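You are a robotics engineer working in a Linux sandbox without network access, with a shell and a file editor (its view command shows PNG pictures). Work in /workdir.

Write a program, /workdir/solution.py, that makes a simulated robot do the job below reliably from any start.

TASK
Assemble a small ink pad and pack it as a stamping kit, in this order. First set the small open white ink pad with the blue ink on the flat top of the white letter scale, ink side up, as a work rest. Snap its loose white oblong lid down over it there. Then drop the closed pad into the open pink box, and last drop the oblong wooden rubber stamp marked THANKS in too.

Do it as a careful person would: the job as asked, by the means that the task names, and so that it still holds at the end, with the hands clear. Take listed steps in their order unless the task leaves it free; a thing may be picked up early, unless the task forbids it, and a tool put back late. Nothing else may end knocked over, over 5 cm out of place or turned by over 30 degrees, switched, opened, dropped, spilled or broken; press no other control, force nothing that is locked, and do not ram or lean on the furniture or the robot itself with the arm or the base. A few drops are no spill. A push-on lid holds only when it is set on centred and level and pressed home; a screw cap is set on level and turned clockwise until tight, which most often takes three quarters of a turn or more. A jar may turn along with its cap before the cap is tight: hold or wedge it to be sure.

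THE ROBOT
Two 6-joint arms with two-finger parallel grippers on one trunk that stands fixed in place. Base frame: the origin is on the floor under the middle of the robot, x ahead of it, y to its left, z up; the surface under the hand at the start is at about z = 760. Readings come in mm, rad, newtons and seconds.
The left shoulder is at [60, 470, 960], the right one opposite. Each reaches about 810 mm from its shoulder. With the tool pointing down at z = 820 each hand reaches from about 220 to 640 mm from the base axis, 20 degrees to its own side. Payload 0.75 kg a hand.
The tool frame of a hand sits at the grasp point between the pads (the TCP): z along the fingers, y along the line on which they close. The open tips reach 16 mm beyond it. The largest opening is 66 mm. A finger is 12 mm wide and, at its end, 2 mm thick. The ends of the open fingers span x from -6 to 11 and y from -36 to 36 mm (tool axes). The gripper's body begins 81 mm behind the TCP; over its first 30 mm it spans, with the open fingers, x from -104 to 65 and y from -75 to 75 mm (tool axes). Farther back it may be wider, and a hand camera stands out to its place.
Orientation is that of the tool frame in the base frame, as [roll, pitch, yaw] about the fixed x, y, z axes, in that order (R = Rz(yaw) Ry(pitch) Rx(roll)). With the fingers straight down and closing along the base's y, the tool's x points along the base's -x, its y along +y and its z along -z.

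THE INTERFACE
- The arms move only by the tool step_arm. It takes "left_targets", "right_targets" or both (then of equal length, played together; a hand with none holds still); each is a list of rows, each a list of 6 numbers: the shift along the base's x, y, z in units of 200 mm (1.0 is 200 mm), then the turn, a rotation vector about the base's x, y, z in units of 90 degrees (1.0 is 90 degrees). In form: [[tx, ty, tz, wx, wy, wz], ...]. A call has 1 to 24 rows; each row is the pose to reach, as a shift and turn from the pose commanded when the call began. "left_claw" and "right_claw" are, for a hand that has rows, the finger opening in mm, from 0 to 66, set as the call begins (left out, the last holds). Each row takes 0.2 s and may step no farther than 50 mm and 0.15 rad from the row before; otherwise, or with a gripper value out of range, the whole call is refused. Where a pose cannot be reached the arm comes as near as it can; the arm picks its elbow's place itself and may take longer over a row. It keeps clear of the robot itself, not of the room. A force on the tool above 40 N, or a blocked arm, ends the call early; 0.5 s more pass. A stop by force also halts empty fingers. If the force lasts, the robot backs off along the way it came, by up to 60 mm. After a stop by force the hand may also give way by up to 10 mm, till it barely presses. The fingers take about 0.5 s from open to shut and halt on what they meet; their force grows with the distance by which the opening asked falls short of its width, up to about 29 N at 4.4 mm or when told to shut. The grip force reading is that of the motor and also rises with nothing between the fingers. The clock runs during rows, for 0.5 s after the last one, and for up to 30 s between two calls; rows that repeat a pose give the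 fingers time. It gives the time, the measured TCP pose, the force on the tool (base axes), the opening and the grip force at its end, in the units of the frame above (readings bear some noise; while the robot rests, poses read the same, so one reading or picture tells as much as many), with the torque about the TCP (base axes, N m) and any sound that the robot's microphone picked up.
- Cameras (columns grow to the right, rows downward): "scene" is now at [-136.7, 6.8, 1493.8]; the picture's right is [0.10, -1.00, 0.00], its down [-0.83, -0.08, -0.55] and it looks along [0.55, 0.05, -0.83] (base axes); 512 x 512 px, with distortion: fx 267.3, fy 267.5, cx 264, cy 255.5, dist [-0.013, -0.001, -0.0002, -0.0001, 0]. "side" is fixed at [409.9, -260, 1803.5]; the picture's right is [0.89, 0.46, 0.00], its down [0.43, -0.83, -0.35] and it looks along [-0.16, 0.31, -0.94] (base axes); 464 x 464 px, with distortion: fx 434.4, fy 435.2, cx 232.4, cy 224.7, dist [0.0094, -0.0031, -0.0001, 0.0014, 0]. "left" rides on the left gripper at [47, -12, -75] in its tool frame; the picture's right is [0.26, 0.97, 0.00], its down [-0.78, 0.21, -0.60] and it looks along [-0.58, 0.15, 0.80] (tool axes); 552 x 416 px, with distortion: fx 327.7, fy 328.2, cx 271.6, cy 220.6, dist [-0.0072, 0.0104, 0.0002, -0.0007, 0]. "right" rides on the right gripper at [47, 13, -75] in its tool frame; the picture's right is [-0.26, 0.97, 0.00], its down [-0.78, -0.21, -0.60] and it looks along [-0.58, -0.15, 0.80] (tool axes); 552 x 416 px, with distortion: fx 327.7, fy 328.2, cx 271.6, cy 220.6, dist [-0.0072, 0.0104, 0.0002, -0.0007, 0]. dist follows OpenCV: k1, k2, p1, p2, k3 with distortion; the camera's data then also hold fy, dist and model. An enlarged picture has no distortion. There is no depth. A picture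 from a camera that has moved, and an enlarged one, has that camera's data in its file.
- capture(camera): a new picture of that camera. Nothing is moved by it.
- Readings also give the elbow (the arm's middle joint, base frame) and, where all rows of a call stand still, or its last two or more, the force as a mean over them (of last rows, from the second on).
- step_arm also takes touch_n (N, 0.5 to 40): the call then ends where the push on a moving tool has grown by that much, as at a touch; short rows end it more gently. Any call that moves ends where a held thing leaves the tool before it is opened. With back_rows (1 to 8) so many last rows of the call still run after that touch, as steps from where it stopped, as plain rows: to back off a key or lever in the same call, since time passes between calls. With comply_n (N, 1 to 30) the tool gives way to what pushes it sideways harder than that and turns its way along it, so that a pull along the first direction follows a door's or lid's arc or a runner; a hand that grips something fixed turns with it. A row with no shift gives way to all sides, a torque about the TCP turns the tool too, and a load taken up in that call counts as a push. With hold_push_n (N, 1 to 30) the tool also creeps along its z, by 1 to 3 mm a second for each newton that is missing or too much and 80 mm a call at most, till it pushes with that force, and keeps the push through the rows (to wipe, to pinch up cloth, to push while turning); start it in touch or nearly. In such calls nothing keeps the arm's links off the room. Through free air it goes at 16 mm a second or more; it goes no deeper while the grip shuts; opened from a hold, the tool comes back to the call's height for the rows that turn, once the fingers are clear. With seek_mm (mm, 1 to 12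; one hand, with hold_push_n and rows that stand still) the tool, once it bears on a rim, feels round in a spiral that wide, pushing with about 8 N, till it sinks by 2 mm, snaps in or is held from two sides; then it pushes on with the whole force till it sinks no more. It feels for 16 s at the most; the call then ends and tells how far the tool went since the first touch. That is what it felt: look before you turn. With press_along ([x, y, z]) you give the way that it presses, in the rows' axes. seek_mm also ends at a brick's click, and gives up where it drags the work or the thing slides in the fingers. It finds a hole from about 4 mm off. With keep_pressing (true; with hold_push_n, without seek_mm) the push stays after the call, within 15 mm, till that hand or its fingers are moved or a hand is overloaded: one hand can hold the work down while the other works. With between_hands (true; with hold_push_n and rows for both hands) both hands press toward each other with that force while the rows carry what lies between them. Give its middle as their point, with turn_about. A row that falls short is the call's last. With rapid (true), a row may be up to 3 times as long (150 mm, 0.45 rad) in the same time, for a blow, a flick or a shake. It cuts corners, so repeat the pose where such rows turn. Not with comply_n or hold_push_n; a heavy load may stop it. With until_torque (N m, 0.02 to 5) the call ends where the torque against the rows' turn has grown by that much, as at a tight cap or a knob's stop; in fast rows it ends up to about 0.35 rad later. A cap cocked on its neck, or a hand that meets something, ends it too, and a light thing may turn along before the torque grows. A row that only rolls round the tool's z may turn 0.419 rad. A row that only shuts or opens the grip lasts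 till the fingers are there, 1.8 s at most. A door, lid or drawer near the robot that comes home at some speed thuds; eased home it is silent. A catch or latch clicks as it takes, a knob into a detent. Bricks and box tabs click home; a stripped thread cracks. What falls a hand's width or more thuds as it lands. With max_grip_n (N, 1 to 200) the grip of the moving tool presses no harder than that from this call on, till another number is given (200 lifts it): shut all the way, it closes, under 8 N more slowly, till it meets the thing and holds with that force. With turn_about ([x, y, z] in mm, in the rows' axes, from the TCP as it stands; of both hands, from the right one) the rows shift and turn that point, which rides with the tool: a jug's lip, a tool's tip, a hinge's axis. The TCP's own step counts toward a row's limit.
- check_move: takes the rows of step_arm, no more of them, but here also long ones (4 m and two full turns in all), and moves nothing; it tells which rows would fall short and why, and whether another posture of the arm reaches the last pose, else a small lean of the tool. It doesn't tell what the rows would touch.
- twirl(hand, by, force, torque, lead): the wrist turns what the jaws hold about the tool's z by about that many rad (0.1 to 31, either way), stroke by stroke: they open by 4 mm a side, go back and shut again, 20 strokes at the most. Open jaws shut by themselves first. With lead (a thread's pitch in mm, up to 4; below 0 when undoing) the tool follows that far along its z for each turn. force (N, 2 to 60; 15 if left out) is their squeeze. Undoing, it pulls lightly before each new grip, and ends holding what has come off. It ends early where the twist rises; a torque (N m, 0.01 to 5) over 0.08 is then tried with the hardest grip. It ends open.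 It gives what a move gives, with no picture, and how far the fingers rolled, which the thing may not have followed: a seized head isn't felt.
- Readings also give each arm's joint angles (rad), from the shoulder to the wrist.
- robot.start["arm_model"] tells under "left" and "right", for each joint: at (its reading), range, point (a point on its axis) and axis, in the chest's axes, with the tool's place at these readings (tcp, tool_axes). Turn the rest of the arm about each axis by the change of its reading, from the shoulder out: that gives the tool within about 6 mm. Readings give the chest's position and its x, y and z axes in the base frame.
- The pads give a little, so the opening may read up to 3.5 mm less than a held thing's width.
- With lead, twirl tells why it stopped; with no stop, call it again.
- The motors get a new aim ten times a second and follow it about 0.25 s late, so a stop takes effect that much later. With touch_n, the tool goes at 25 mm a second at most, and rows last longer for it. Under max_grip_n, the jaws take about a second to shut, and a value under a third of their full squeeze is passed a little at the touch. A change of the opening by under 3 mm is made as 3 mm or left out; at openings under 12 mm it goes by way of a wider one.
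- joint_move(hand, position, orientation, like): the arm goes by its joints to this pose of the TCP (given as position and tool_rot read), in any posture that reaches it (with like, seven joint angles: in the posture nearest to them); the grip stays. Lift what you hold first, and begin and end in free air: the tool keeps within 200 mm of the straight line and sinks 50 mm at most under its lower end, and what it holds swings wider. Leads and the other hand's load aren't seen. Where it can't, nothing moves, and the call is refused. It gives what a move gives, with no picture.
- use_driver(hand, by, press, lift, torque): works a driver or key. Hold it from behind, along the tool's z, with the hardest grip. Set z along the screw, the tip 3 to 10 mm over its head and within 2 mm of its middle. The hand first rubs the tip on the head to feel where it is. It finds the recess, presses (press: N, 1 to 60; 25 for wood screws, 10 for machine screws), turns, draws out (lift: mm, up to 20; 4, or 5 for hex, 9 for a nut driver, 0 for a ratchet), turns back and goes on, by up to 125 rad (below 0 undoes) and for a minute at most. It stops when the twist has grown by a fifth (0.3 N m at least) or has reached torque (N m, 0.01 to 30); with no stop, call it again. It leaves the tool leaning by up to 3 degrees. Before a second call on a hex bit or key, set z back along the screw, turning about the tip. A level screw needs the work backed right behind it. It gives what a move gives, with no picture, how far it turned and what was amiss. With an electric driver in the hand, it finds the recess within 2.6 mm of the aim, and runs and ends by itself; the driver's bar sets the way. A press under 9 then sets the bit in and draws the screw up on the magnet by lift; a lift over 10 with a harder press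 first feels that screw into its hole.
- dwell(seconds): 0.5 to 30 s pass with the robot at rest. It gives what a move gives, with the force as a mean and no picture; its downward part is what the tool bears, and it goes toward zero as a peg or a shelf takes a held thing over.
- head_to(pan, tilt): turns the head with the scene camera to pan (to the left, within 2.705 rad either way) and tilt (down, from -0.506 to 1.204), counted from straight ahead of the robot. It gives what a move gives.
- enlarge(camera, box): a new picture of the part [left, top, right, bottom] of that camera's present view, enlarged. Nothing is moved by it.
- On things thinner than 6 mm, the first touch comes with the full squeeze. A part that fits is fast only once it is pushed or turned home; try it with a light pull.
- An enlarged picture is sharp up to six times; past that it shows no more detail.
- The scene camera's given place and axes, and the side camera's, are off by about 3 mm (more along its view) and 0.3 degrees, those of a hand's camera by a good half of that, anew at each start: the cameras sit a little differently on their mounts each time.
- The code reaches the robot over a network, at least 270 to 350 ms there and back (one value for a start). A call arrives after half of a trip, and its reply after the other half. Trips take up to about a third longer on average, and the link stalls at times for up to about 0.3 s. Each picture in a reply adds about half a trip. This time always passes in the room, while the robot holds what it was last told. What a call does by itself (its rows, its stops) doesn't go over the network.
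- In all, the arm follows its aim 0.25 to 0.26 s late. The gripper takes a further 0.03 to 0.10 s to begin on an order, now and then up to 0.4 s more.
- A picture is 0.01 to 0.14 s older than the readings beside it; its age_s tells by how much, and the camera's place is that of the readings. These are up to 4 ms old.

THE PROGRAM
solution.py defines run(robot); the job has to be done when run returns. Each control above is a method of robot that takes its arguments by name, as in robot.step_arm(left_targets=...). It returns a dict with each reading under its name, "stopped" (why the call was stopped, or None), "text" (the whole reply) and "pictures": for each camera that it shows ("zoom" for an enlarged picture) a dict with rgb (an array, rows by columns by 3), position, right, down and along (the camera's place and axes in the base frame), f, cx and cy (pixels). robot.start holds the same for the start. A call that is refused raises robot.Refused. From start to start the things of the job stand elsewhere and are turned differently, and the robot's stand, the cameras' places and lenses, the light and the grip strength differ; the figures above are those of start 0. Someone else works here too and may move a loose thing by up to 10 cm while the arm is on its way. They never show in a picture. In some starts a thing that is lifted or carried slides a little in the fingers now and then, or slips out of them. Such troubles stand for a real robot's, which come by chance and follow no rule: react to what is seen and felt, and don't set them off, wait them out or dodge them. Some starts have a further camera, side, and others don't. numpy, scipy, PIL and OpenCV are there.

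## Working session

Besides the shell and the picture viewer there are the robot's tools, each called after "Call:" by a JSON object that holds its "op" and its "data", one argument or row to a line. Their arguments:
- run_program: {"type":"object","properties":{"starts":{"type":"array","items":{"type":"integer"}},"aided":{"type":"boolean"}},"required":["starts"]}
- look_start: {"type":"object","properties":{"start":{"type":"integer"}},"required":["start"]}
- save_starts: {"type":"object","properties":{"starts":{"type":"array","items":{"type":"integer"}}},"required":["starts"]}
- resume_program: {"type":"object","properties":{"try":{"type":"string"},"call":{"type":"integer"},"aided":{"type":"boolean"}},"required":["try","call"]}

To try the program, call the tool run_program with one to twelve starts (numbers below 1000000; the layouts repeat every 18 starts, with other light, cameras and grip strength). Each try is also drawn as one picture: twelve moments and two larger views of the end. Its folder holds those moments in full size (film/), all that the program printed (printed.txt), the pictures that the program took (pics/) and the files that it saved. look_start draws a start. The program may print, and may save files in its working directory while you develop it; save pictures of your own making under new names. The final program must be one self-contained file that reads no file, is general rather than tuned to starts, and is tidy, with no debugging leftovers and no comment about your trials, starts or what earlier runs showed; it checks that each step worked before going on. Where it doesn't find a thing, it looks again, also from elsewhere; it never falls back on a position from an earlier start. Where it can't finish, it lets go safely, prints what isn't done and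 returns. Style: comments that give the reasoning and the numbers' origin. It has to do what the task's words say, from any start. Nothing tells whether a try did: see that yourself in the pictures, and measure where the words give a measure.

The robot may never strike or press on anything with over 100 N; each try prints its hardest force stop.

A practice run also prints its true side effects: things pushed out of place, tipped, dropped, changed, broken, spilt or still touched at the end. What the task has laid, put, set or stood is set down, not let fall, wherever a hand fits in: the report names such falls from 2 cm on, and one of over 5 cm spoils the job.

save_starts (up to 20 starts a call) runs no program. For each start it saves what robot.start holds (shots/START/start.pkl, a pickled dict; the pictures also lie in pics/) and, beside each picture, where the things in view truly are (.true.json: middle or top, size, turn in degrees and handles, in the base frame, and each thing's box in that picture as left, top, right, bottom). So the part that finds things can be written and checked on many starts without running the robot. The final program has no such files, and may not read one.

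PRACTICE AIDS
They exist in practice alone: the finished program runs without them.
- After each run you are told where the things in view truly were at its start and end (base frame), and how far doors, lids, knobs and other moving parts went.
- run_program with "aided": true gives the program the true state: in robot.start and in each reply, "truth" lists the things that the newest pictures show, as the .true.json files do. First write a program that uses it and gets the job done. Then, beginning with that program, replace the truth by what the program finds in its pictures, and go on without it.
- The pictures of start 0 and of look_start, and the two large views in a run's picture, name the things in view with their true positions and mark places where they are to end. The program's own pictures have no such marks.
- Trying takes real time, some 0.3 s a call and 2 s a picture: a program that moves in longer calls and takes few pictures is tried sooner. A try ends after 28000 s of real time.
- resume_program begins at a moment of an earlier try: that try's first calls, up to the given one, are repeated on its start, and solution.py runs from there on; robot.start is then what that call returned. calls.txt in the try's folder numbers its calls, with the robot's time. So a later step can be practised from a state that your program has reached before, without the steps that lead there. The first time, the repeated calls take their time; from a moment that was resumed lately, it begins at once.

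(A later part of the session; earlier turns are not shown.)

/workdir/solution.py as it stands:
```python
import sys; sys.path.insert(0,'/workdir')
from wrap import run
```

```bash
cd /workdir && cat src/d_bench.py
```

```text
# ---------------------------------------------------------------------------
# Planning: the table and the things on it form one relief. A hand whose
# points all lie above it can also come and go straight from above.
# ---------------------------------------------------------------------------

OPEN = 54.0                          # 7 mm to spare on either side of the pad
SEATED = 5.6                         # the snapped lid's rim above the pad's underside
FLOOR, WALL = 4.0, 3.5               # of the box
REACH = 562.0                        # stretched farther, friction alone reads near the 40 N stop


def plate(xs, ys, z):
    """Points all over a rectangle, too close for the box's wall and its margins to pass between them."""
    xs, ys = (np.linspace(a, b, int(abs(b - a) / 12) + 2) for a, b in (xs, ys))
    return np.array(list(itertools.product(xs, ys, [z])))


def hand(opening):
    """The gripper in the tool's frame, as measured in pictures: rail, camera and bracket with 4 mm to spare, then fingers."""
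    parts = [plate((-38, 30), (-76, 76), -70), plate((42, 64), (-26, 26), -65), plate((-108, -62), (-21, 21), -88)]
    for z in np.arange(16, -70, -10):
        back, front, thick = (np.interp(z, (-50, -35, 0, 16), sizes)
                              for sizes in ((-28, -21, -7, -1.6), (27, 22, 12, 8.5), (29, 29, 10, 2)))
        parts += [plate((back, front), (side * opening / 2, side * (opening / 2 + thick)), z) for side in (1, -1)]
    return np.vstack(parts)


def leaning(roll, pitch, yaw):
    """A turn by these degrees: first about z, then y, then x."""
    return frame(turn=(roll * DEG, 0, 0)) @ frame(turn=(0, pitch * DEG, 0)) @ frame(turn=(0, 0, yaw * DEG))


class Thing:
    def __init__(self, name, model, size, turns, tips=None):
        self.name, self.model, self.size = name, model, np.array(size, float)
        self.turns = turns           # in how many turns about z it looks the same
        self.tips = tips             # how high above its underside the fingertips take it
        self.underside = plate(*np.outer(self.size[:2], (-0.5, 0.5)), 0)
        self.pose = None             # where it was last seen or let go
        self.surveyed = False        # whether that pose comes fresh from the head camera

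    def covers(self, points, margin=0.0):
        return np.all(np.abs(apply(inverse(self.pose), points)[..., :2]) < self.size[:2] / 2 + margin, axis=-1)

    def like(self, pose, other):
        """Of the poses that look the same as this one, the one turned most like the other."""
        poses = [pose @ leaning(0, 0, 360 * k / self.turns) for k in range(self.turns)]
        return pose if other is None else max(poses, key=lambda pose: pose[:3, 0] @ other[:3, 0])

    def around(self, pose, margin):
        return apply(pose, np.vstack([outline(*self.size[:2] + 2 * margin, z) for z in (0, self.size[2])]))


class Bench:
    """The things of the job, and the tool poses that handle them. A plan is None where there is none."""

    def __init__(self):
        # Sizes measured in pictures. Deep grips leave room for a slide in the fingers.
        self.pad = Thing("ink pad", Felt(), (67, 39, 13), 2, tips=1)
        self.lid = Thing("lid", Label(12), (68, 39, 12), 1, tips=2)
        self.closed = Thing("closed pad", Label(12 + SEATED), (68, 39, 12 + SEATED), 1, tips=3)
        self.stamp = Thing("stamp", Block(), (62, 34, 25), 2, tips=9)
        self.box = Thing("box", Carton(), (131, 131, 97), 4)
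        self.scale = Thing("scale", Panel(), (220, 170, 18), 1)
        self.things = [self.pad, self.lid, self.closed, self.stamp, self.box, self.scale]

    def pan(self):
        """The middle of the scale's 146 x 140 mm pan, which lies behind the display."""
        return self.scale.pose @ frame((18, 0, self.scale.size[2]))

    def on_scale(self, thing):
        return (thing.pose is not None and self.scale.pose is not None and tilt_of(thing.pose) < 8 * DEG
                and np.all(np.abs(apply(inverse(self.pan()) @ thing.pose, thing.underside)[:, :2]) < 68))

    def in_box(self, thing):
        return thing.pose is not None and self.box.covers(thing.pose[:3, 3], -10)

    def resting(self, thing, pose):
        """The pose set level on the table, the scale or the box's floor."""
        z = TABLE_Z
        for base, height in ((self.scale, self.scale.size[2]), (self.box, FLOOR)):
            if thing.tips is not None and base.pose is not None and base.covers(pose[:3, 3]):
                z = TABLE_Z + height
        return lying(*pose[:2, 3], z, yaw_of(pose))

    def sighted(self, thing, pose):
        """Note what the head camera saw; what lies in the box goes along with it."""
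        pose = thing.like(pose, thing.pose)
        if thing is self.box and thing.pose is not None and self.in_box(self.closed):
            self.closed.pose = pose @ inverse(thing.pose) @ self.closed.pose
        thing.pose, thing.surveyed = pose, True

    def relief(self, points, margin, without):
        """The height of whatever stands under or within the margin of each point."""
        level = np.full(len(points), TABLE_Z)
        for thing in self.things:
            if thing.pose is not None and thing not in without:
                top = thing.pose[2, 3] + thing.size[2]
                if thing is self.box:
                    top = np.where(thing.covers(points, -WALL - margin), TABLE_Z + FLOOR, top)
                level = np.where(thing.covers(points, margin), np.maximum(level, top), level)
        return level

    def headroom(self, pose, body, margin, without):
        points = apply(pose, body)
        return np.min(points[:, 2] - self.relief(points, margin, without))

    @staticmethod
    def body(arm, opening):
        """The hand and what it holds, in the tool's frame."""
        return np.vstack([hand(opening)] + ([apply(arm.grip, arm.held.underside)] if arm.held else []))

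    def rate(self, arm, pose, body, without, most_lift, margin=5.0):
        """Raise a tool pose until it is clear. Returns its cost, which counts like mm of lift, and the pose."""
        if arm.stretch(pose) > REACH + 10:
            return np.inf, pose
        lift = max(0.0, -self.headroom(pose, body, margin, without))
        pose = shifted(pose, (0, 0, lift))
        stretch = arm.stretch(pose)
        if lift > most_lift or stretch > REACH:
            return np.inf, pose
        twist = abs((yaw_of(pose) - arm.bearing(pose)) % (2 * np.pi) - np.pi)      # of the last joint
        return lift + max(0.0, stretch - 520) / 4 + twist ** 2, pose

    @staticmethod
    def cheapest(arm, offers):
        """Of (cost, pose) pairs, the cheapest pose that the arm reaches, also from above."""
        for cost, pose in sorted(offers, key=lambda offer: offer[0]):
            if cost < np.inf and all(arm.posture(shifted(pose, (0, 0, up))) is not None for up in (0, 100)):
                return pose
        return None

    def grips(self, arm, thing, pose, rolls=(0, -4, 4, -8, 8), alongs=(0, -8, 8, -16, 16)):
        """Ways to take a thing across its width. Leaning along its length adds reach and does not spoil the grip."""
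        body = hand(OPEN)
        for flip, pitch, roll, along in itertools.product((0, 180), range(-40, 41, 8), rolls, alongs):
            tool = pose @ frame((along, 0, thing.tips)) @ leaning(roll, pitch, flip) @ DOWN
            cost, tool = self.rate(arm, tool, body, [thing], 5)
            yield cost + abs(pitch) / 2 + 4 * abs(roll) + abs(along), tool

    def plan_grip(self, arm, thing):
        return self.cheapest(arm, self.grips(arm, thing, thing.pose))

    def plan_set(self, arm, pose, without=()):
        """Bring the held thing to this pose, either way round."""
        body, without = self.body(arm, OPEN), [arm.held, *without]
        tools = [pose @ leaning(0, 0, flip) @ inverse(arm.grip) for flip in (0, 180)]
        return self.cheapest(arm, [self.rate(arm, tool, body, without, 6) for tool in tools])

    def plan_rest(self, arm):
        """The pad goes to the middle of the pan, in line with the arm, which then leans in its own plane."""
        return self.plan_set(arm, lying(*self.pan()[:3, 3], arm.bearing(self.pan())))

    def plan_seat(self, arm):
        return self.plan_set(arm, self.pad.pose @ frame((0, 0, SEATED)), [self.pad])

    def plan_release(self, arm):
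        """Low in the box and, so that both things lie on its floor, to one side.

        The hand is nearly as wide as the box; only by leaning do its tips get off the middle.
        """
        thing, offers = arm.held, []
        body = self.body(arm, thing.size[1] + 6)
        for wall, aside, along in itertools.product(range(0, 360, 90), (0, 12, 17, 21, 25), (0, -14, 14)):
            place = self.box.pose @ leaning(0, 0, wall) @ frame((along, aside, FLOOR))
            if thing is self.closed and aside < 21:
                continue
            crowded = thing is not self.closed and self.closed.covers(apply(place, thing.underside), 2).any()
            for roll, pitch, flip in itertools.product((0, 6, 11, 15, 19), (0, -10, 10, -20, 20), (0, 180)):
                cost, tool = self.rate(arm, place @ leaning(roll, pitch, flip) @ inverse(arm.grip), body, [thing], 38)
                offers.append((cost + 50 * crowded + (roll + abs(pitch) + abs(along)) / 3, tool))
        return self.cheapest(arm, offers)

    def plan_handover(self, giver, taker, view):
        """A bare, flat place between the arms, from which the taker gets the held thing most upright."""
        thing, offers = giver.held, []
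        body, patch = self.body(giver, OPEN), plate((-44, 44), (-30, 30), 0)
        for x, y, yaw in itertools.product(range(240, 521, 20), range(-260, 141, 20), range(0, 180, 20)):
            place = self.resting(thing, lying(x, y, 0, yaw * DEG))
            points = apply(place, patch)
            if np.all(self.relief(points, 0, [thing]) == place[2, 3]) and view.bare(points):
                for flip in (0, 180):
                    cost, tool = self.rate(giver, place @ leaning(0, 0, flip) @ inverse(giver.grip), body, [thing], 4, 12)
                    if cost < np.inf:
                        offers.append((cost + min(cost for cost, _ in self.grips(taker, thing, place, [0], [0])), tool))
        return self.cheapest(giver, offers)
```

```bash
cd /workdir && cat src/e_job.py; cat wrap.py; cat build.py
```

```text
# ---------------------------------------------------------------------------
# The job
# ---------------------------------------------------------------------------

class Job:
    def __init__(self, robot):
        self.robot, self.bench = robot, Bench()
        self.arms = [Arm(robot, "left"), Arm(robot, "right")]
        self.view = None                         # the head's whole picture, with both hands parked
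        self.pressed = False                     # whether the lid was pressed since the ink was last seen
        # Where the lid is aimed, in mm along and across the pad; it slips over the ink from 2.5 mm off.
        self.aims = itertools.cycle([(0, 0), (0, 0), (0, 2), (0, -2), (2, 0), (-2, 0)])
        self.packed = []

    # Looking

    def glance(self, thing, guess):
        """Look closely with the head at where the thing is thought to be."""
        guess = self.bench.resting(thing, guess)
        picture = photograph(self.robot, "scene", self.view, thing.around(guess, 25))
        fits = thing.model.find(picture, guess[2, 3], FLAT, [guess])
        if fits:
            self.bench.sighted(thing, fits[0])
        return bool(fits)

    def survey(self, thing):
        """Look with the head: where the thing was, then over the whole table in three parts."""
        if thing.pose is not None and self.glance(thing, thing.pose):
            return True
        for y in sorted((0, 330, -330), key=lambda y: 0 if thing.pose is None else abs(y - thing.pose[1, 3])):
            picture = photograph(self.robot, "scene", self.view, outline(420, 440, TABLE_Z, middle=(410, y)))
            if any(self.glance(thing, guess) for guess in thing.model.find(picture, TABLE_Z, FLAT)):
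                return True
        return False

    def search(self, thing):
        """Look from above with a free hand, also behind and into the box."""
        bench = self.bench
        places = [(x, y) for x in (400, 260) for y in (130, -130, 420, -420)]
        likely = next((known.pose[:2, 3] for known in (thing, bench.box) if known.pose is not None), (400, 0))
        places += [] if bench.box.pose is None else [bench.box.pose[:2, 3] - (50, 0)]
        for x, y in sorted(places, key=lambda place: np.hypot(*np.add(place, (70, 0)) - likely)):
            arm, goal = self.arms[int(y < 0)], lying(x, y, TABLE_Z + 230, 0) @ DOWN
            if arm.held is None and arm.stretch(goal) < REACH:
                self.travel(arm, goal, within=10)
                fits = thing.model.find(arm.picture(), TABLE_Z, FREE)
                if fits:
                    bench.sighted(thing, bench.resting(thing, fits[0]))
                    thing.surveyed = False
                    return True
        return False

    def look(self, arm, thing, model=None, give=FREE):
        """Find a near thing with the hand's camera. As it lies level at a known height, it shows where the hand truly is."""
        model = model or thing.model
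        for points in (thing.around(thing.pose, 20), None):
            fits = model.find(arm.picture(points), thing.pose[2, 3], give, [thing.pose])
            if fits:
                seen = thing.like(fits[0], thing.pose)
                known = [thing.pose] * thing.surveyed + [self.bench.resting(thing, seen)]
                thing.pose = next((pose for pose in known if arm.calibrate(pose @ inverse(seen) @ arm.pose)), seen)
                thing.surveyed = False
                return True
        return False

    def check_grip(self, arm):
        """See how the thing sits in the fingers now: it may have slid down or swung between them."""
        thing, held = arm.held, arm.pose @ arm.grip
        if not arm.holding():
            raise Setback(f"the {thing.name} is not in the fingers")
        tips = arm.pose @ inverse(DOWN)
        guesses = [shifted(tips @ leaning(0, swing, 0) @ inverse(tips) @ held, (0, 0, -slide))
                   for slide in (0, 3, 6, 9, -3) for swing in (0, -14, 14)]
        fits = thing.model.find(arm.picture(thing.around(held, 14)), held[2, 3], FREE, guesses)
        if fits:
            arm.grip = inverse(arm.pose) @ thing.like(fits[0], held)

    # Handling

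    def travel(self, arm, goal, margin=20.0, within=3.0):
        """Go up, across and down, no higher than it takes to keep the margin; the other hand makes way."""
        for other in self.arms:
            if other is not arm and apart(other.pose, self.parking(other)) > 40:
                self.park(other)
        body = self.bench.body(arm, arm.opening)
        poses = [nudged(read, arm.error_at(read)) for read, _ in map(arm.forward, arm.path(goal))]
        level = max(pose[2, 3] - self.bench.headroom(pose, body, margin, [arm.held]) for pose in poses) + margin
        via = [shifted(pose, (0, 0, level - pose[2, 3])) for pose in (arm.pose, goal) if pose[2, 3] < level - margin / 4]
        arm.move(goal, within, via)

    def hover(self, arm, goal, back, margin=20.0, within=3.0):
        """Stand back from a tool pose along the fingers, so that the camera sees what lies there."""
        pose = goal @ frame((back / 4, 0, -back))
        short = margin - self.bench.headroom(pose, self.bench.body(arm, arm.opening), margin, [arm.held])
        self.travel(arm, shifted(pose, (0, 0, max(0, short))), margin, within)

    @staticmethod
    def parking(arm):
        """High and to the side, out of the head's view of the work."""
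        return lying(280, 420 * arm.sign, TABLE_Z + 270, 0) @ DOWN

    def park(self, arm):
        if arm.pose[2, 3] < TABLE_Z + 200:
            self.travel(arm, self.parking(arm), within=20)
        arm.jump(self.parking(arm))

    def take(self, arm, thing):
        """Close in on the thing in two stages, looking at each; start over if it has been moved."""
        arm.fingers(OPEN)
        for _ in range(4):
            goal, planned = self.bench.plan_grip(arm, thing), thing.pose
            if goal is None:
                raise Setback(f"the {arm.side} hand cannot get at the {thing.name}")
            grip = inverse(goal) @ thing.pose
            for back, margin, within in ((70, 20, 6), (20, 4, 2)):
                self.hover(arm, thing.pose @ inverse(grip), back, margin, within)
                arm.check_mount()
                if not self.look(arm, thing):
                    raise Setback(f"the {thing.name} is not where it was")
                moved = np.abs(difference(thing.pose, planned)) > np.repeat([12, 10 * DEG], 3)
                if moved.any():
                    break
            else:
                break
        else:
            raise Setback(f"the {thing.name} keeps moving")
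        goal = thing.pose @ inverse(grip)
        arm.move(goal @ frame((0, 0, -thing.size[2] + thing.tips - 3)), within=2)
        if arm.lower(goal, (4, 0)) > 5:
            raise Setback(f"a finger landed on something beside the {thing.name}")
        arm.held, arm.grip = thing, inverse(arm.pose) @ thing.pose
        arm.fingers(0)
        if not arm.holding():
            raise Setback(f"the fingers missed the {thing.name}")

    def let_go(self, arm, opening):
        thing, arm.held = arm.held, None
        thing.pose, thing.surveyed = self.bench.resting(thing, arm.pose @ arm.grip), False
        arm.fingers(opening)

    def put_down(self, arm, goal):
        """Set the held thing down gently, and see that it lies there."""
        thing, place = arm.held, goal @ arm.grip
        place = self.bench.resting(thing, place)
        self.travel(arm, shifted(goal, (0, 0, 20)))
        self.check_grip(arm)
        arm.lower(place @ inverse(arm.grip), (6, 1, -4))
        self.let_go(arm, OPEN)
        self.hover(arm, arm.pose, 50, within=10)
        if not self.look(arm, thing):
            raise Setback(f"the {thing.name} does not lie where it was set down")

    def fetch(self, thing, toward, plan):
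        """Get the thing into a hand for which there is a plan; if need be, set it down on the way and take it anew."""
        bench = self.bench
        if thing.pose is None or toward.pose is None:
            raise Setback(f"the {thing.name} or the {toward.name} is nowhere to be seen")
        near, far = sorted(self.arms, key=lambda arm: np.hypot(*(arm.shoulder - toward.pose[:3, 3])[:2]))
        arm = far if bench.plan_grip(near, thing) is None else near
        for _ in range(3):
            self.take(arm, thing)
            if plan(arm) is not None:
                return arm
            self.put_down(arm, self.planned(bench.plan_handover(arm, near, self.view)))
            self.park(arm)
            self.glance(thing, thing.pose)
            arm = near
        raise Setback(f"no hand gets the {thing.name} to the {toward.name}")

    @staticmethod
    def planned(goal):
        if goal is None:
            raise Setback("the hand cannot get to the place")
        return goal

    def clear_hands(self):
        """Put back whatever is held, and park."""
        for arm in self.arms:
            arm.note(self.robot.dwell(seconds=0.5))
            try:
                if arm.holding():
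                    self.put_down(arm, self.planned(self.bench.plan_set(arm, self.bench.resting(arm.held, arm.held.pose))))
            finally:
                if arm.held:
                    self.let_go(arm, OPEN)
        for arm in sorted(self.arms, key=lambda arm: arm.pose[2, 3]):
            self.park(arm)

    # The steps

    def rest_pad(self):
        bench, pad = self.bench, self.bench.pad
        if not bench.on_scale(pad):
            arm = self.fetch(pad, bench.scale, bench.plan_rest)
            self.glance(bench.scale, bench.scale.pose)
            self.put_down(arm, self.planned(bench.plan_rest(arm)))
            if not bench.on_scale(pad):
                raise Setback("the ink pad does not lie on the scale")

    def snap_lid(self):
        bench, pad, lid = self.bench, self.bench.pad, self.bench.lid
        arm = self.fetch(lid, pad, bench.plan_seat)
        self.glance(pad, pad.pose)
        for attempt in range(4):
            # With the seat at this place in the tool's frame, the camera sees the ink past lid and fingers.
            aside = frame(arm.grip[:3, 3] - (29, 56 * arm.sign, 46))
            self.travel(arm, self.planned(bench.plan_seat(arm)) @ aside, margin=12)
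            self.check_grip(arm)
            if not self.look(arm, pad):
                break
            self.pressed = False
            if attempt == 3 or not bench.on_scale(pad):
                raise Setback("the lid does not go on")
            self.seat_lid(arm)
        if not self.pressed:
            raise Setback("the ink pad is not where it was")
        # No ink is left on the scale: the pad has come up with the lid, so the snap holds.
        bench.closed.pose = lid.like(pad.pose, arm.pose @ arm.grip)
        arm.held, arm.grip = bench.closed, arm.grip @ frame((0, 0, -SEATED))
        pad.pose = lid.pose = None
        self.put_down(arm, self.planned(bench.plan_set(arm, bench.closed.pose)))

    def seat_lid(self, arm):
        """Lower the lid over the ink and, if it gets down to the base, press it home."""
        bench = self.bench
        seat = bench.pad.pose @ frame((*next(self.aims), SEATED))
        seat = max((seat, seat @ leaning(0, 0, 180)), key=lambda pose: pose[:3, 0] @ (arm.pose @ arm.grip)[:3, 0])
        arm.move(shifted(seat, (0, 0, 20)) @ inverse(arm.grip))
        self.check_grip(arm)
        arm.move(shifted(seat, (0, 0, 12)) @ inverse(arm.grip), within=0.8)
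        # The lid rests 1.7 mm above its seat on the base, 7 mm above it on the ink.
        if arm.lower(seat @ inverse(arm.grip), (5, 1)) < 4.4:
            self.pressed, bench.lid.pose = True, seat
            for _ in range(4):
                arm.press(7)
                if "snap" in arm.reply["text"]:
                    break

    def pack(self, thing):
        bench, box = self.bench, self.bench.box
        arm = self.fetch(thing, box, bench.plan_release)
        for _ in range(3):
            expected = box.pose
            self.hover(arm, self.planned(bench.plan_release(arm)), 130, within=6)
            there = self.survey(box)
            if apart(box.pose, expected) < 10:
                break
        if not (self.look(arm, box, Rim(), LEVEL) or there):
            raise Setback("the box is not under the hand")
        self.check_grip(arm)
        goal = self.planned(bench.plan_release(arm))
        self.travel(arm, shifted(goal, (0, 0, TABLE_Z + box.size[2] + 12 - (goal @ arm.grip)[2, 3])), margin=8, within=2)
        if arm.lower(goal, (30, 0)) > 10:
            raise Setback("the hand does not get into the box")
        self.let_go(arm, thing.size[1] + 6)
        self.hover(arm, arm.pose, 90, within=10)
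        arm.fingers(OPEN)
        if not (self.look(arm, thing) and bench.in_box(thing)):
            raise Setback(f"the {thing.name} does not show in the box")

    def work(self):
        """Find the things, then do what is left to do."""
        bench = self.bench
        self.robot.head_to(pan=0, tilt=0.95)     # the table's working part in the middle of the picture
        self.view = photograph(self.robot, "scene")
        parts = [bench.pad, bench.lid] if bench.closed.pose is None else [bench.closed]
        wanted = [thing for thing in (bench.box, bench.scale, *parts, bench.stamp) if thing not in self.packed]
        for thing in [thing for thing in wanted if not self.survey(thing)]:
            self.search(thing)
        if bench.box.pose is None or bench.scale.pose is None:
            raise Setback("the box or the scale is nowhere to be seen")
        if bench.closed.pose is None:
            self.rest_pad()
            self.snap_lid()
        for thing in (bench.closed, bench.stamp):
            if thing not in self.packed:
                if not bench.in_box(thing):
                    self.pack(thing)
                self.packed.append(thing)

    def left_to_do(self):
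        bench, shut = self.bench, self.bench.closed.pose is not None
        steps = {"set the ink pad on the scale": shut or bench.on_scale(bench.pad),
                 "snap the lid on": shut,
                 "drop the closed pad into the box": bench.closed in self.packed,
                 "drop the stamp into the box": bench.stamp in self.packed}
        return [step for step, done in steps.items() if not done]


def run(robot):
    job = Job(robot)
    for tries_left in range(12, -2, -1):         # the last two rounds only let go and park
        try:
            job.clear_hands()
            if tries_left <= 0 or not job.left_to_do():
                break
            job.work()
        except (Setback, robot.Refused) as setback:
            print("Setback:", setback)
    print("Not done: " + "; ".join(job.left_to_do()) if job.left_to_do() else "Done.")
"dev wrapper: logs what the job does to log.txt"
import sys; sys.path.insert(0,'/workdir')
import main, numpy as np, builtins, traceback, time
from main import *
np.set_printoptions(linewidth=250,suppress=True,precision=1)
T0=time.time(); OUT=None; N=[0]; T=[0]; TRUTH={}
def log(*a): print(f"[{N[0]} {T[0]:.0f}s]",*a,file=OUT,flush=True)
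def P(p): return 'None' if p is None else f"{p[:3,3]} y{yaw_of(p)/DEG:.1f} t{tilt_of(p)/DEG:.1f}"
def D(d): return f"{d[:3]}{d[3:]/DEG}"
NAMES={'ink pad':'blue dye ink pad','lid':'blue dye pad lid','closed pad':'blue dye pad lid','stamp':'wooden stamp','box':'gift box','scale':'letter scale'}
def tr(t):
    x=TRUTH.get(NAMES[t.name]); return '' if not x else f"TRUE {x['centre'][:2]} z{x['foot_top_z'][0]} y{x['yaw']} t{x['tilt']}"
class Proxy:
    def __init__(s,r): s._r=r; s.start=r.start; s.Refused=r.Refused
    def __getattr__(s,n):
        f=getattr(s._r,n)
        def g(**k):
            o=f(**k); N[0]+=1; T[0]=o.get('time',T[0])
            if n in('capture','enlarge'):
                TRUTH.clear(); TRUTH.update({t['name']:t for t in o.get('truth',[]) if 'centre' in t})
            for l in o['text'].split('\n'):
                if l.startswith('heard') or 'short' in l: log('   !',l[:200])
            if o.get('stopped'): log('   STOPPED',o['stopped'])
            return o
        return g
def hook(cls,name,after,before=None):
    f=getattr(cls,name)
    def g(self,*a,**k):
        b=before(self,*a,**k) if before else None; n=N[0]
        r=f(self,*a,**k); after(self,r,b,N[0]-n,*a,**k); return r
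    setattr(cls,name,g)
F=lambda s: np.round(s.reply.get(s.side+'_mean force',s.reply[s.side+'_wrist_force']))
hook(Arm,'move',lambda s,r,b,n,goal,*a,**k: log('  move',s.side[0],n,goal[:3,3],D(difference(s.pose,goal)),'F',F(s),f's{s.stretch(goal):.0f}'))
hook(Arm,'lower',lambda s,r,b,n,goal,h: log('  lower',n,h,D(difference(s.pose,goal)),'F',F(s)))
hook(Arm,'press',lambda s,r,b,n,f: log('  press',D(difference(s.pose,b)),'F',F(s)),lambda s,f:s.pose)
hook(Arm,'fingers',lambda s,r,b,n,o: log('  fingers',o,s.opening,s.reply[s.side+'_finger_force']))
hook(Arm,'check_mount',lambda s,r,b,n: n and log('  mount',s.mount_checked,(s.mount-b)[:3,3]),lambda s:s.mount)
hook(Job,'glance',lambda s,r,b,n,t,g: log(' glance',t.name,r,P(t.pose),tr(t)))
hook(Job,'search',lambda s,r,b,n,t: log(' SEARCH',t.name,r,P(t.pose),tr(t)))
hook(Job,'look',lambda s,r,b,n,arm,t,*a: log(' look',t.name,r,n,P(t.pose),'err',D(arm.error.ravel()),'sh',SH,tr(t)))
hook(Job,'check_grip',lambda s,r,b,n,arm: log(' grip',arm.held.name,'UNSEEN' if arm.grip is b else D(difference(arm.grip,b)),arm.grip[:3,3],'sh',SH,P(arm.pose@arm.grip),tr(arm.held)),lambda s,arm:arm.grip)
for nm in('take','put_down','pack','park','clear_hands','rest_pad','snap_lid','seat_lid'):
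    hook(Job,nm,lambda *a,**k:None,lambda s,*a,nm=nm,**k: log(nm.upper(),*[getattr(x,'name',getattr(x,'side','')) for x in a]))
SH=[]
_find=Model.find; _fit=Model.fit
def fit(self,*a):
    r=_fit(self,*a); SH.append(round(float(r[1]),2)); SH.sort(reverse=True); del SH[2:]; return r
def find(self,*a,**k): SH.clear(); return _find(self,*a,**k)
Model.fit=fit; Model.find=find
def run(robot):
    global OUT; OUT=open('log.txt','w')
    def pr(*a): log('PRINT',*a); builtins.print(N[0],*a)
    main.print=pr
    try: main.run(Proxy(robot))
    except Exception: log(traceback.format_exc()); raise
    finally: log('CPU',round(time.process_time()),'WALL',round(time.time()-T0))
import glob,sys
src=''.join(open(f).read() for f in sorted(glob.glob('/workdir/src/*.py')))
open('/workdir/main.py','w').write(src)
if 'final' in sys.argv: open('/workdir/solution.py','w').write(src)
```

```bash
cd /workdir && cat src/b_vision.py
```

```text
# ---------------------------------------------------------------------------
# Seeing: a patch of colour suggests where a thing is, then the edges of its
# model are fitted to the picture. The share of edges found tells it from
# look-alikes.
# ---------------------------------------------------------------------------

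# How far a fit may stray from its guess along and about the base axes (mm, rad).
FLAT = np.array([50, 50, 0.01, 1e-4, 1e-4, 1])
LEVEL = np.array([50, 50, 1, 0.001, 0.001, 1])
FREE = np.array([50, 50, 50, 0.1, 0.1, 1])


class Picture:
    """A picture without distortion or colour cast, and its camera's pose."""

    def __init__(self, data):
        self.focal = np.array([data["f"], data.get("fy", data["f"])])
        self.centre = np.array([data["cx"], data["cy"]])
        axes = np.column_stack([data["right"], data["down"], data["along"]])
        self.pose = frame(data["position"], Rotation.from_matrix(axes).as_matrix())
        rgb = np.asarray(data["rgb"], np.float32)
        if "dist" in data:
            lens = np.array([[self.focal[0], 0, self.centre[0]], [0, self.focal[1], self.centre[1]], [0, 0, 1]])
            rgb = cv2.undistort(rgb, lens, np.asarray(data["dist"], float))
        rgb = cv2.GaussianBlur(rgb, (0, 0), 0.7)
        # Table and scale are white and make up most of what is bright in every view.
        least = rgb.min(axis=2)
        white = np.median(rgb[least >= 0.75 * np.percentile(least, 90)], axis=0)
        red, green, blue = np.moveaxis(rgb / np.maximum(white, 1), 2, 0)
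        # Ratios do not depend on shade, so they pick out patches; differences
        # blur evenly to both sides, so they place edges.
        self.maps = {
            "blue": (blue - red) / (blue + red + 0.15),
            "ink": 1 - red,
            "tan": (red - blue) / (red + blue + 0.15),
            "wood": red - blue,
            "rose": (red - green) / (red + green + 0.15),
            "pink": red - green,
            "green": (green - np.maximum(red, blue)) / (green + 0.1),
            "dark": 1 - (red + green + blue) / 3,
        }
        self.size = np.array(least.shape[::-1])

    def project(self, points):
        seen = apply(inverse(self.pose), points)
        return self.centre + self.focal * seen[..., :2] / np.maximum(seen[..., 2:], 1)

    def on_level(self, pixels, z):
        """Where the rays of these pixels meet the level z."""
        slopes = (np.asarray(pixels, float) - self.centre) / self.focal
        rays = np.c_[slopes, np.ones(len(slopes))] @ self.pose[:3, :3].T
        return self.pose[:3, 3] + rays * (z - self.pose[2, 3]) / np.minimum(rays[:, 2:], -0.05)

    def pixels_per_mm(self, point):
        return self.focal[0] / max(apply(inverse(self.pose), point)[2], 20)

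    def shows(self, pixels, margin=2):
        return np.all((pixels > margin) & (pixels < self.size - 1 - margin), axis=-1)

    def sample(self, name, pixels):
        return map_coordinates(self.maps[name], [pixels[..., 1], pixels[..., 0]], order=1, mode="nearest")

    def bare(self, points):
        """Whether all these points show as plain white, in light or in shade."""
        pixels = self.project(points)
        return all(np.abs(self.sample(name, pixels)).max() < most for name, most in (("dark", 0.4), ("tan", 0.06), ("rose", 0.06)))

    def patches(self, mask, z, least_area, most_area):
        """The patches of a mask as polygons on the level z, if their hull's area (mm2) fits."""
        mask = cv2.morphologyEx(mask.astype(np.uint8), cv2.MORPH_OPEN, np.ones((3, 3), np.uint8))
        for contour in cv2.findContours(mask, cv2.RETR_EXTERNAL, cv2.CHAIN_APPROX_NONE)[0]:
            polygon = self.on_level(contour[:, 0], z)[:, :2].astype(np.float32)
            if least_area < cv2.contourArea(cv2.convexHull(polygon)) < most_area:
                yield polygon

    def edge_offsets(self, name, pixels, normals, reach):
        """How far along each normal the map falls most steeply (pixels), and by how much."""
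        steps = np.arange(-np.ceil(reach) - 3, np.ceil(reach) + 3.1, 0.5)
        lines = pixels[:, None] + steps[:, None] * normals[:, None]
        across = normals[:, None, ::-1] * (1, -1)
        profile = sum(self.sample(name, lines + side * across) for side in (-1.5, 0, 1.5)) / 3
        fall = -gaussian_filter1d(profile, 1.5, axis=1, order=1, mode="nearest")
        best = np.argmax(fall * np.exp(-(steps / (2 * reach)) ** 2) * (np.abs(steps) <= reach), axis=1)
        best = np.clip(best, 6, len(steps) - 7)
        rows = np.arange(len(best))
        before, peak, after = (fall[rows, best + k] for k in (-1, 0, 1))
        fine = np.clip(0.5 * (after - before) / np.maximum(2 * peak - before - after, 1e-6), -1, 1)
        return steps[best] + 0.5 * fine, profile[rows, best - 4] - profile[rows, best + 4]


def ring(points):
    """The sides of a polygon as pairs of points."""
    return np.stack([points, np.roll(points, -1, axis=0)], axis=1)


def silhouette(points, picture, pose):
    """The sides of a convex body's outline, counter-clockwise as the camera sees them."""
    pixels = picture.project(apply(pose, points)).astype(np.float32)
    return ring(points[cv2.convexHull(pixels, clockwise=True, returnPoints=False)[:, 0]])


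def long_axis(polygon):
    """Middle and direction of the rectangle that encloses a polygon."""
    corners = cv2.boxPoints(cv2.minAreaRect(polygon))
    side = max(corners[1] - corners[0], corners[2] - corners[1], key=np.linalg.norm)
    return corners.mean(axis=0), np.arctan2(side[1], side[0])


class Model:
    """What a thing looks like. Its edges run with the colour on their left."""

    colour = "ink"                   # the map whose edges are fitted
    rough = None                     # another map for the first, wide steps
    contrast = 0.1                   # the least fall of that map at an edge
    spacing = 1.5                    # mm between the points tried along an edge
    slack = 0.6                      # mm by which the thing may differ from its model
    reach = 6.0                      # mm by which a first guess may be off
    enough = 0.7                     # share of the edge points that must be found

    def edges(self, picture, pose):
        raise NotImplementedError

    def guesses(self, picture, z):
        """Rough poses of the thing, if it rests on the level z."""
        return []

    def plausible(self, picture, pose):
        return True

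    def fit(self, picture, pose, give):
        """Refine a pose; give is how far its six coordinates may be off (mm, rad).

        Returns the pose and the share of the edge points that bear it out.
        """
        guess, share = pose, 0.0
        for part in (1, 1, 0.6, 0.4, 0.25, 0.2, 0.15, 0.1, 0.1):
            scale = picture.pixels_per_mm(pose[:3, 3])
            points, ways = [], []
            for start, end in self.edges(picture, pose):
                count = int(np.linalg.norm(end - start) / self.spacing)
                points += [start + (end - start) * (k + 1) / (count + 1) for k in range(count)]
                ways += [(end - start) / np.linalg.norm(end - start)] * count
            if len(points) < 12:
                return pose, 0.0
            points, ways = np.array(points), np.array(ways)
            pixels = picture.project(apply(pose, points))
            along = picture.project(apply(pose, points + ways)) - pixels
            normals = along[:, ::-1] * (-1, 1) / np.maximum(np.linalg.norm(along, axis=1), 1e-6)[:, None]
            reach = max(part * self.reach * scale, 2.0)
            colour = self.rough if self.rough and part > 0.3 else self.colour
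            offsets, falls = picture.edge_offsets(colour, pixels, normals, reach)
            found = picture.shows(pixels) & (falls > self.contrast)
            if found.sum() < 12:
                return pose, 0.0
            steps = np.diag([0.1] * 3 + [0.001] * 3)
            slopes = np.array([((picture.project(apply(nudged(pose, step), points)) - pixels) * normals).sum(axis=1)
                               / step.sum() for step in steps]).T
            step, prior = np.zeros(6), np.diag(1 / np.square(give))
            for spread in np.array([1, 0.5, 0.3]) * reach:
                weights = found / (1 + ((offsets - slopes @ step) / spread) ** 2) ** 2
                step = np.linalg.solve((slopes.T * weights) @ slopes + prior,
                                       (slopes.T * weights) @ offsets + prior @ difference(guess, pose))
            pose = nudged(pose, step)
            share = np.mean(found & (np.abs(offsets - slopes @ step) < max(1.0, self.slack * scale)))
        return pose, share

    def find(self, picture, z, give, expected=()):
        """All poses at which the picture shows the thing, the best first."""
        fits = [self.fit(picture, guess, give) for guess in [*expected, *self.guesses(picture, z)]]
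        fits.sort(key=lambda fit: -fit[1])
        return [pose for pose, share in fits if share >= self.enough and self.plausible(picture, pose)]


class Felt(Model):
    """The open pad, by its blue felt: the white base hardly shows on white."""

    body = np.vstack([outline(54.8, 27.9, z, radius=3) for z in (6.9, 13.0)])
    rough = "blue"                   # colour is blurred, but tells the felt from the base in shadow

    def edges(self, picture, pose):
        return silhouette(self.body, picture, pose)

    def guesses(self, picture, z):
        for patch in picture.patches(picture.maps["blue"] > 0.16, z + 10, 800, 3400):
            (x, y), yaw = long_axis(patch)
            yield lying(x, y, z, yaw)

    def plausible(self, picture, pose):
        return np.median(picture.sample("blue", picture.project(apply(pose, outline(40, 16, 13, 6))))) > 0.14


class Label(Model):
    """The lid, by the three by three blue squares printed on it."""

    middle = 4.0                     # the squares lie this far toward the words DYE INK
    pitch, square = 8.45, 7.05
    spacing, slack, reach, contrast, enough = 1.7, 0.35, 1.5, 0.04, 0.6

    def __init__(self, height):
        self.height = height
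        places = [(self.middle + i * self.pitch, j * self.pitch) for i in (-1, 0, 1) for j in (-1, 0, 1)]
        self.sides = np.vstack([ring(outline(self.square, self.square, self.height, middle=p)) for p in places])
        # The whole label's darkness at two pixels a mm, words as bars, tells its two ends apart.
        x, y = np.meshgrid(np.arange(-30, 30.1, 0.5), np.arange(-15, 15.1, 0.5))
        marks = [(px, py, self.square, self.square, 0.47 - 0.0125 * (px - self.middle - py)) for px, py in places]
        marks += [(self.middle + px, 0, *rest) for px, *rest in
                  [(14.8, 1, 24, 0.4), (19.1, 5.7, 19, 0.35), (-17.7, 3.5, 19, 0.22), (-26.1, 2.7, 17, 0.25)]]
        ink = sum(dark * (np.abs(x - px) < long / 2) * (np.abs(y - py) < wide / 2) for px, py, long, wide, dark in marks)
        self.print = self.unshaded(cv2.GaussianBlur(ink, (0, 0), 1.2))

    @staticmethod
    def unshaded(ink):
        return (ink - cv2.GaussianBlur(ink, (0, 0), 10)).astype(np.float32)

    def edges(self, picture, pose):
        return self.sides

    def match(self, picture, pose, margin):
        """Slide the label by up to margin mm in its own plane: best correlation and pose."""
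        x, y = np.meshgrid(np.arange(-30 - margin, 30.1 + margin, 0.5), np.arange(-15 - margin, 15.1 + margin, 0.5))
        seen = picture.sample("ink", picture.project(apply(pose, np.stack([x, y, 0 * x + self.height], axis=-1))))
        scores = cv2.matchTemplate(self.unshaded(np.minimum(seen, 0.8)), self.print, cv2.TM_CCOEFF_NORMED)
        _, score, _, (column, row) = cv2.minMaxLoc(scores)
        return score, pose @ frame((column / 2 - margin, row / 2 - margin, 0))

    def guesses(self, picture, z):
        mask = cv2.morphologyEx((picture.maps["blue"] > 0.1).astype(np.uint8), cv2.MORPH_CLOSE, np.ones((9, 9), np.uint8))
        for patch in picture.patches(mask, z + self.height, 100, 1100):
            (x, y), _ = long_axis(patch)
            score, pose = max((self.match(picture, lying(x, y, z, yaw) @ frame((-self.middle, 0, 0)), 7)
                               for yaw in np.arange(0, 360, 7.5) * DEG), key=lambda match: match[0])
            if score > 0.4:
                yield pose

    def plausible(self, picture, pose):
        squares = picture.project(apply(pose, self.sides.reshape(9, 8, 3).mean(axis=1)))
        return np.mean(picture.sample("blue", squares)) > 0.06 and self.match(picture, pose, 1)[0] > 0.65


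class Block(Model):
    """The stamp, by the outline of its wood, which has eased edges."""

    body = np.vstack([outline(61.2 - inset, 33.5 - inset, z, radius=2)
                      for z, inset in ((4.2, 3), (5.7, 0), (23.5, 0), (25, 3))])
    colour, contrast, slack = "wood", 0.04, 1.0

    def edges(self, picture, pose):
        return silhouette(self.body, picture, pose)

    def guesses(self, picture, z):
        for patch in picture.patches(picture.maps["wood"] > 0.08, z + 14, 1300, 6000):
            (x, y), yaw = long_axis(patch)
            for turn in (0, -25 * DEG, 25 * DEG, 90 * DEG):      # its sides widen the patch
                yield lying(x, y, z, yaw + turn)

    def plausible(self, picture, pose):
        pixels = picture.project(apply(pose, outline(52, 24, 25, 4)))
        tan, rose = (np.median(picture.sample(name, pixels)) for name in ("tan", "rose"))
        return tan > 0.03 and rose < 0.6 * tan


class Carton(Model):
    """The box, by the pink outer walls that face the camera."""

    top, foot = outline(131, 131, 97), outline(131, 131, 0)
    colour, contrast, spacing, slack, reach, enough = "pink", 0.04, 4.0, 1.5, 25.0, 0.5

    def edges(self, picture, pose):
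        eye = inverse(pose)[:3] @ picture.pose[:, 3]
        facing = [eye[:2] @ (a + b)[:2] / 131 > 131 for a, b in ring(self.foot)]
        sides = []
        for k in np.nonzero(facing)[0]:
            n = (k + 1) % 4
            sides += [(self.foot[k], self.foot[n]), (self.top[n], self.top[k])]
            sides += [(self.top[k], self.foot[k])] * (not facing[k - 1])
            sides += [(self.foot[n], self.top[n])] * (not facing[n])
        return sides

    def guesses(self, picture, z):
        # A gold ribbon parts the wall into two patches; closing joins them.
        mask = cv2.morphologyEx((picture.maps["rose"] > 0.1).astype(np.uint8), cv2.MORPH_OPEN, np.ones((3, 3), np.uint8))
        gap = int(25 * picture.pixels_per_mm((400, 0, z))) | 1
        mask = cv2.morphologyEx(mask, cv2.MORPH_CLOSE, np.ones((1, gap), np.uint8))
        for patch in picture.patches(mask, z, 3000, 90000):
            # The walls' feet are the patch's near side; pink cards may join it behind.
            rays = patch - picture.pose[:2, 3]
            distance = np.linalg.norm(rays, axis=1)
            near = np.c_[patch, np.full(len(patch), z)][distance < distance.min() + 110]
            for yaw in np.arange(0, 90, 15) * DEG:
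                pose = lying(*picture.pose[:2, 3], z, yaw)
                low, high = (extreme(apply(inverse(pose), near), axis=0)[:2] for extreme in (np.min, np.max))
                yield pose @ frame((*np.where(low > 0, low + 65, np.where(high < 0, high - 65, (low + high) / 2)), 0))

    def plausible(self, picture, pose):
        """Unlike a pink card, it is not pink in the middle."""
        return np.median(picture.sample("rose", picture.project(apply(pose, outline(70, 70, 97, 20))))) < 0.1


class Rim(Model):
    """The box from close above, by the pink line round its white lining; the hand hides much of it."""

    colour, contrast, spacing, slack, reach, enough = "pink", 0.03, 3.0, 0.8, 20.0, 0.2

    def edges(self, picture, pose):
        return ring(outline(127, 127, 97)[::-1])


class Panel(Model):
    """The scale, by its green display and the round black button beside it."""

    display = outline(24, 60, 18, middle=(-86, 0))
    button = np.vstack([outline(17.5, 17.5, z, 8.7, middle=(-86, -55)) for z in (18, 20)])
    colour, contrast, slack, enough = "dark", 0.06, 1.0, 0.8

    def edges(self, picture, pose):
        return np.vstack([ring(self.display), silhouette(self.button, picture, pose)])

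    def guesses(self, picture, z):
        for patch in picture.patches(picture.maps["green"] > 0.02, z + 18, 800, 2200):
            (x, y), yaw = long_axis(patch)
            for turn in (-90 * DEG, 90 * DEG):
                yield lying(x, y, z, yaw + turn) @ frame((86, 0, 0))

    def plausible(self, picture, pose):
        return np.median(picture.sample("dark", picture.project(apply(pose, outline(13, 13, 20, 6, (-86, -55)))))) > 0.4


class Fingers(Model):
    """The fingertips in the tool's frame, as a hand camera sees them against the table."""

    # The outer edge, the tip and the far inner edge; y counts from the gripping face.
    rim = np.array([(11.8, 8.9, -1.0), (8.5, 0.4, 16.4), (-1.6, 0.2, 15.8), (-10.9, 2.6, -11.0)])
    colour, contrast, spacing, slack, reach, enough = "dark", 0.25, 1.0, 0.3, 8.0, 0.8

    def __init__(self, opening):
        one = self.rim + (0, opening / 2, 0)
        self.sides = np.vstack([ring(one)[:3], ring(one[::-1] * (1, -1, 1))[:3]])

    def edges(self, picture, pose):
        return self.sides
```

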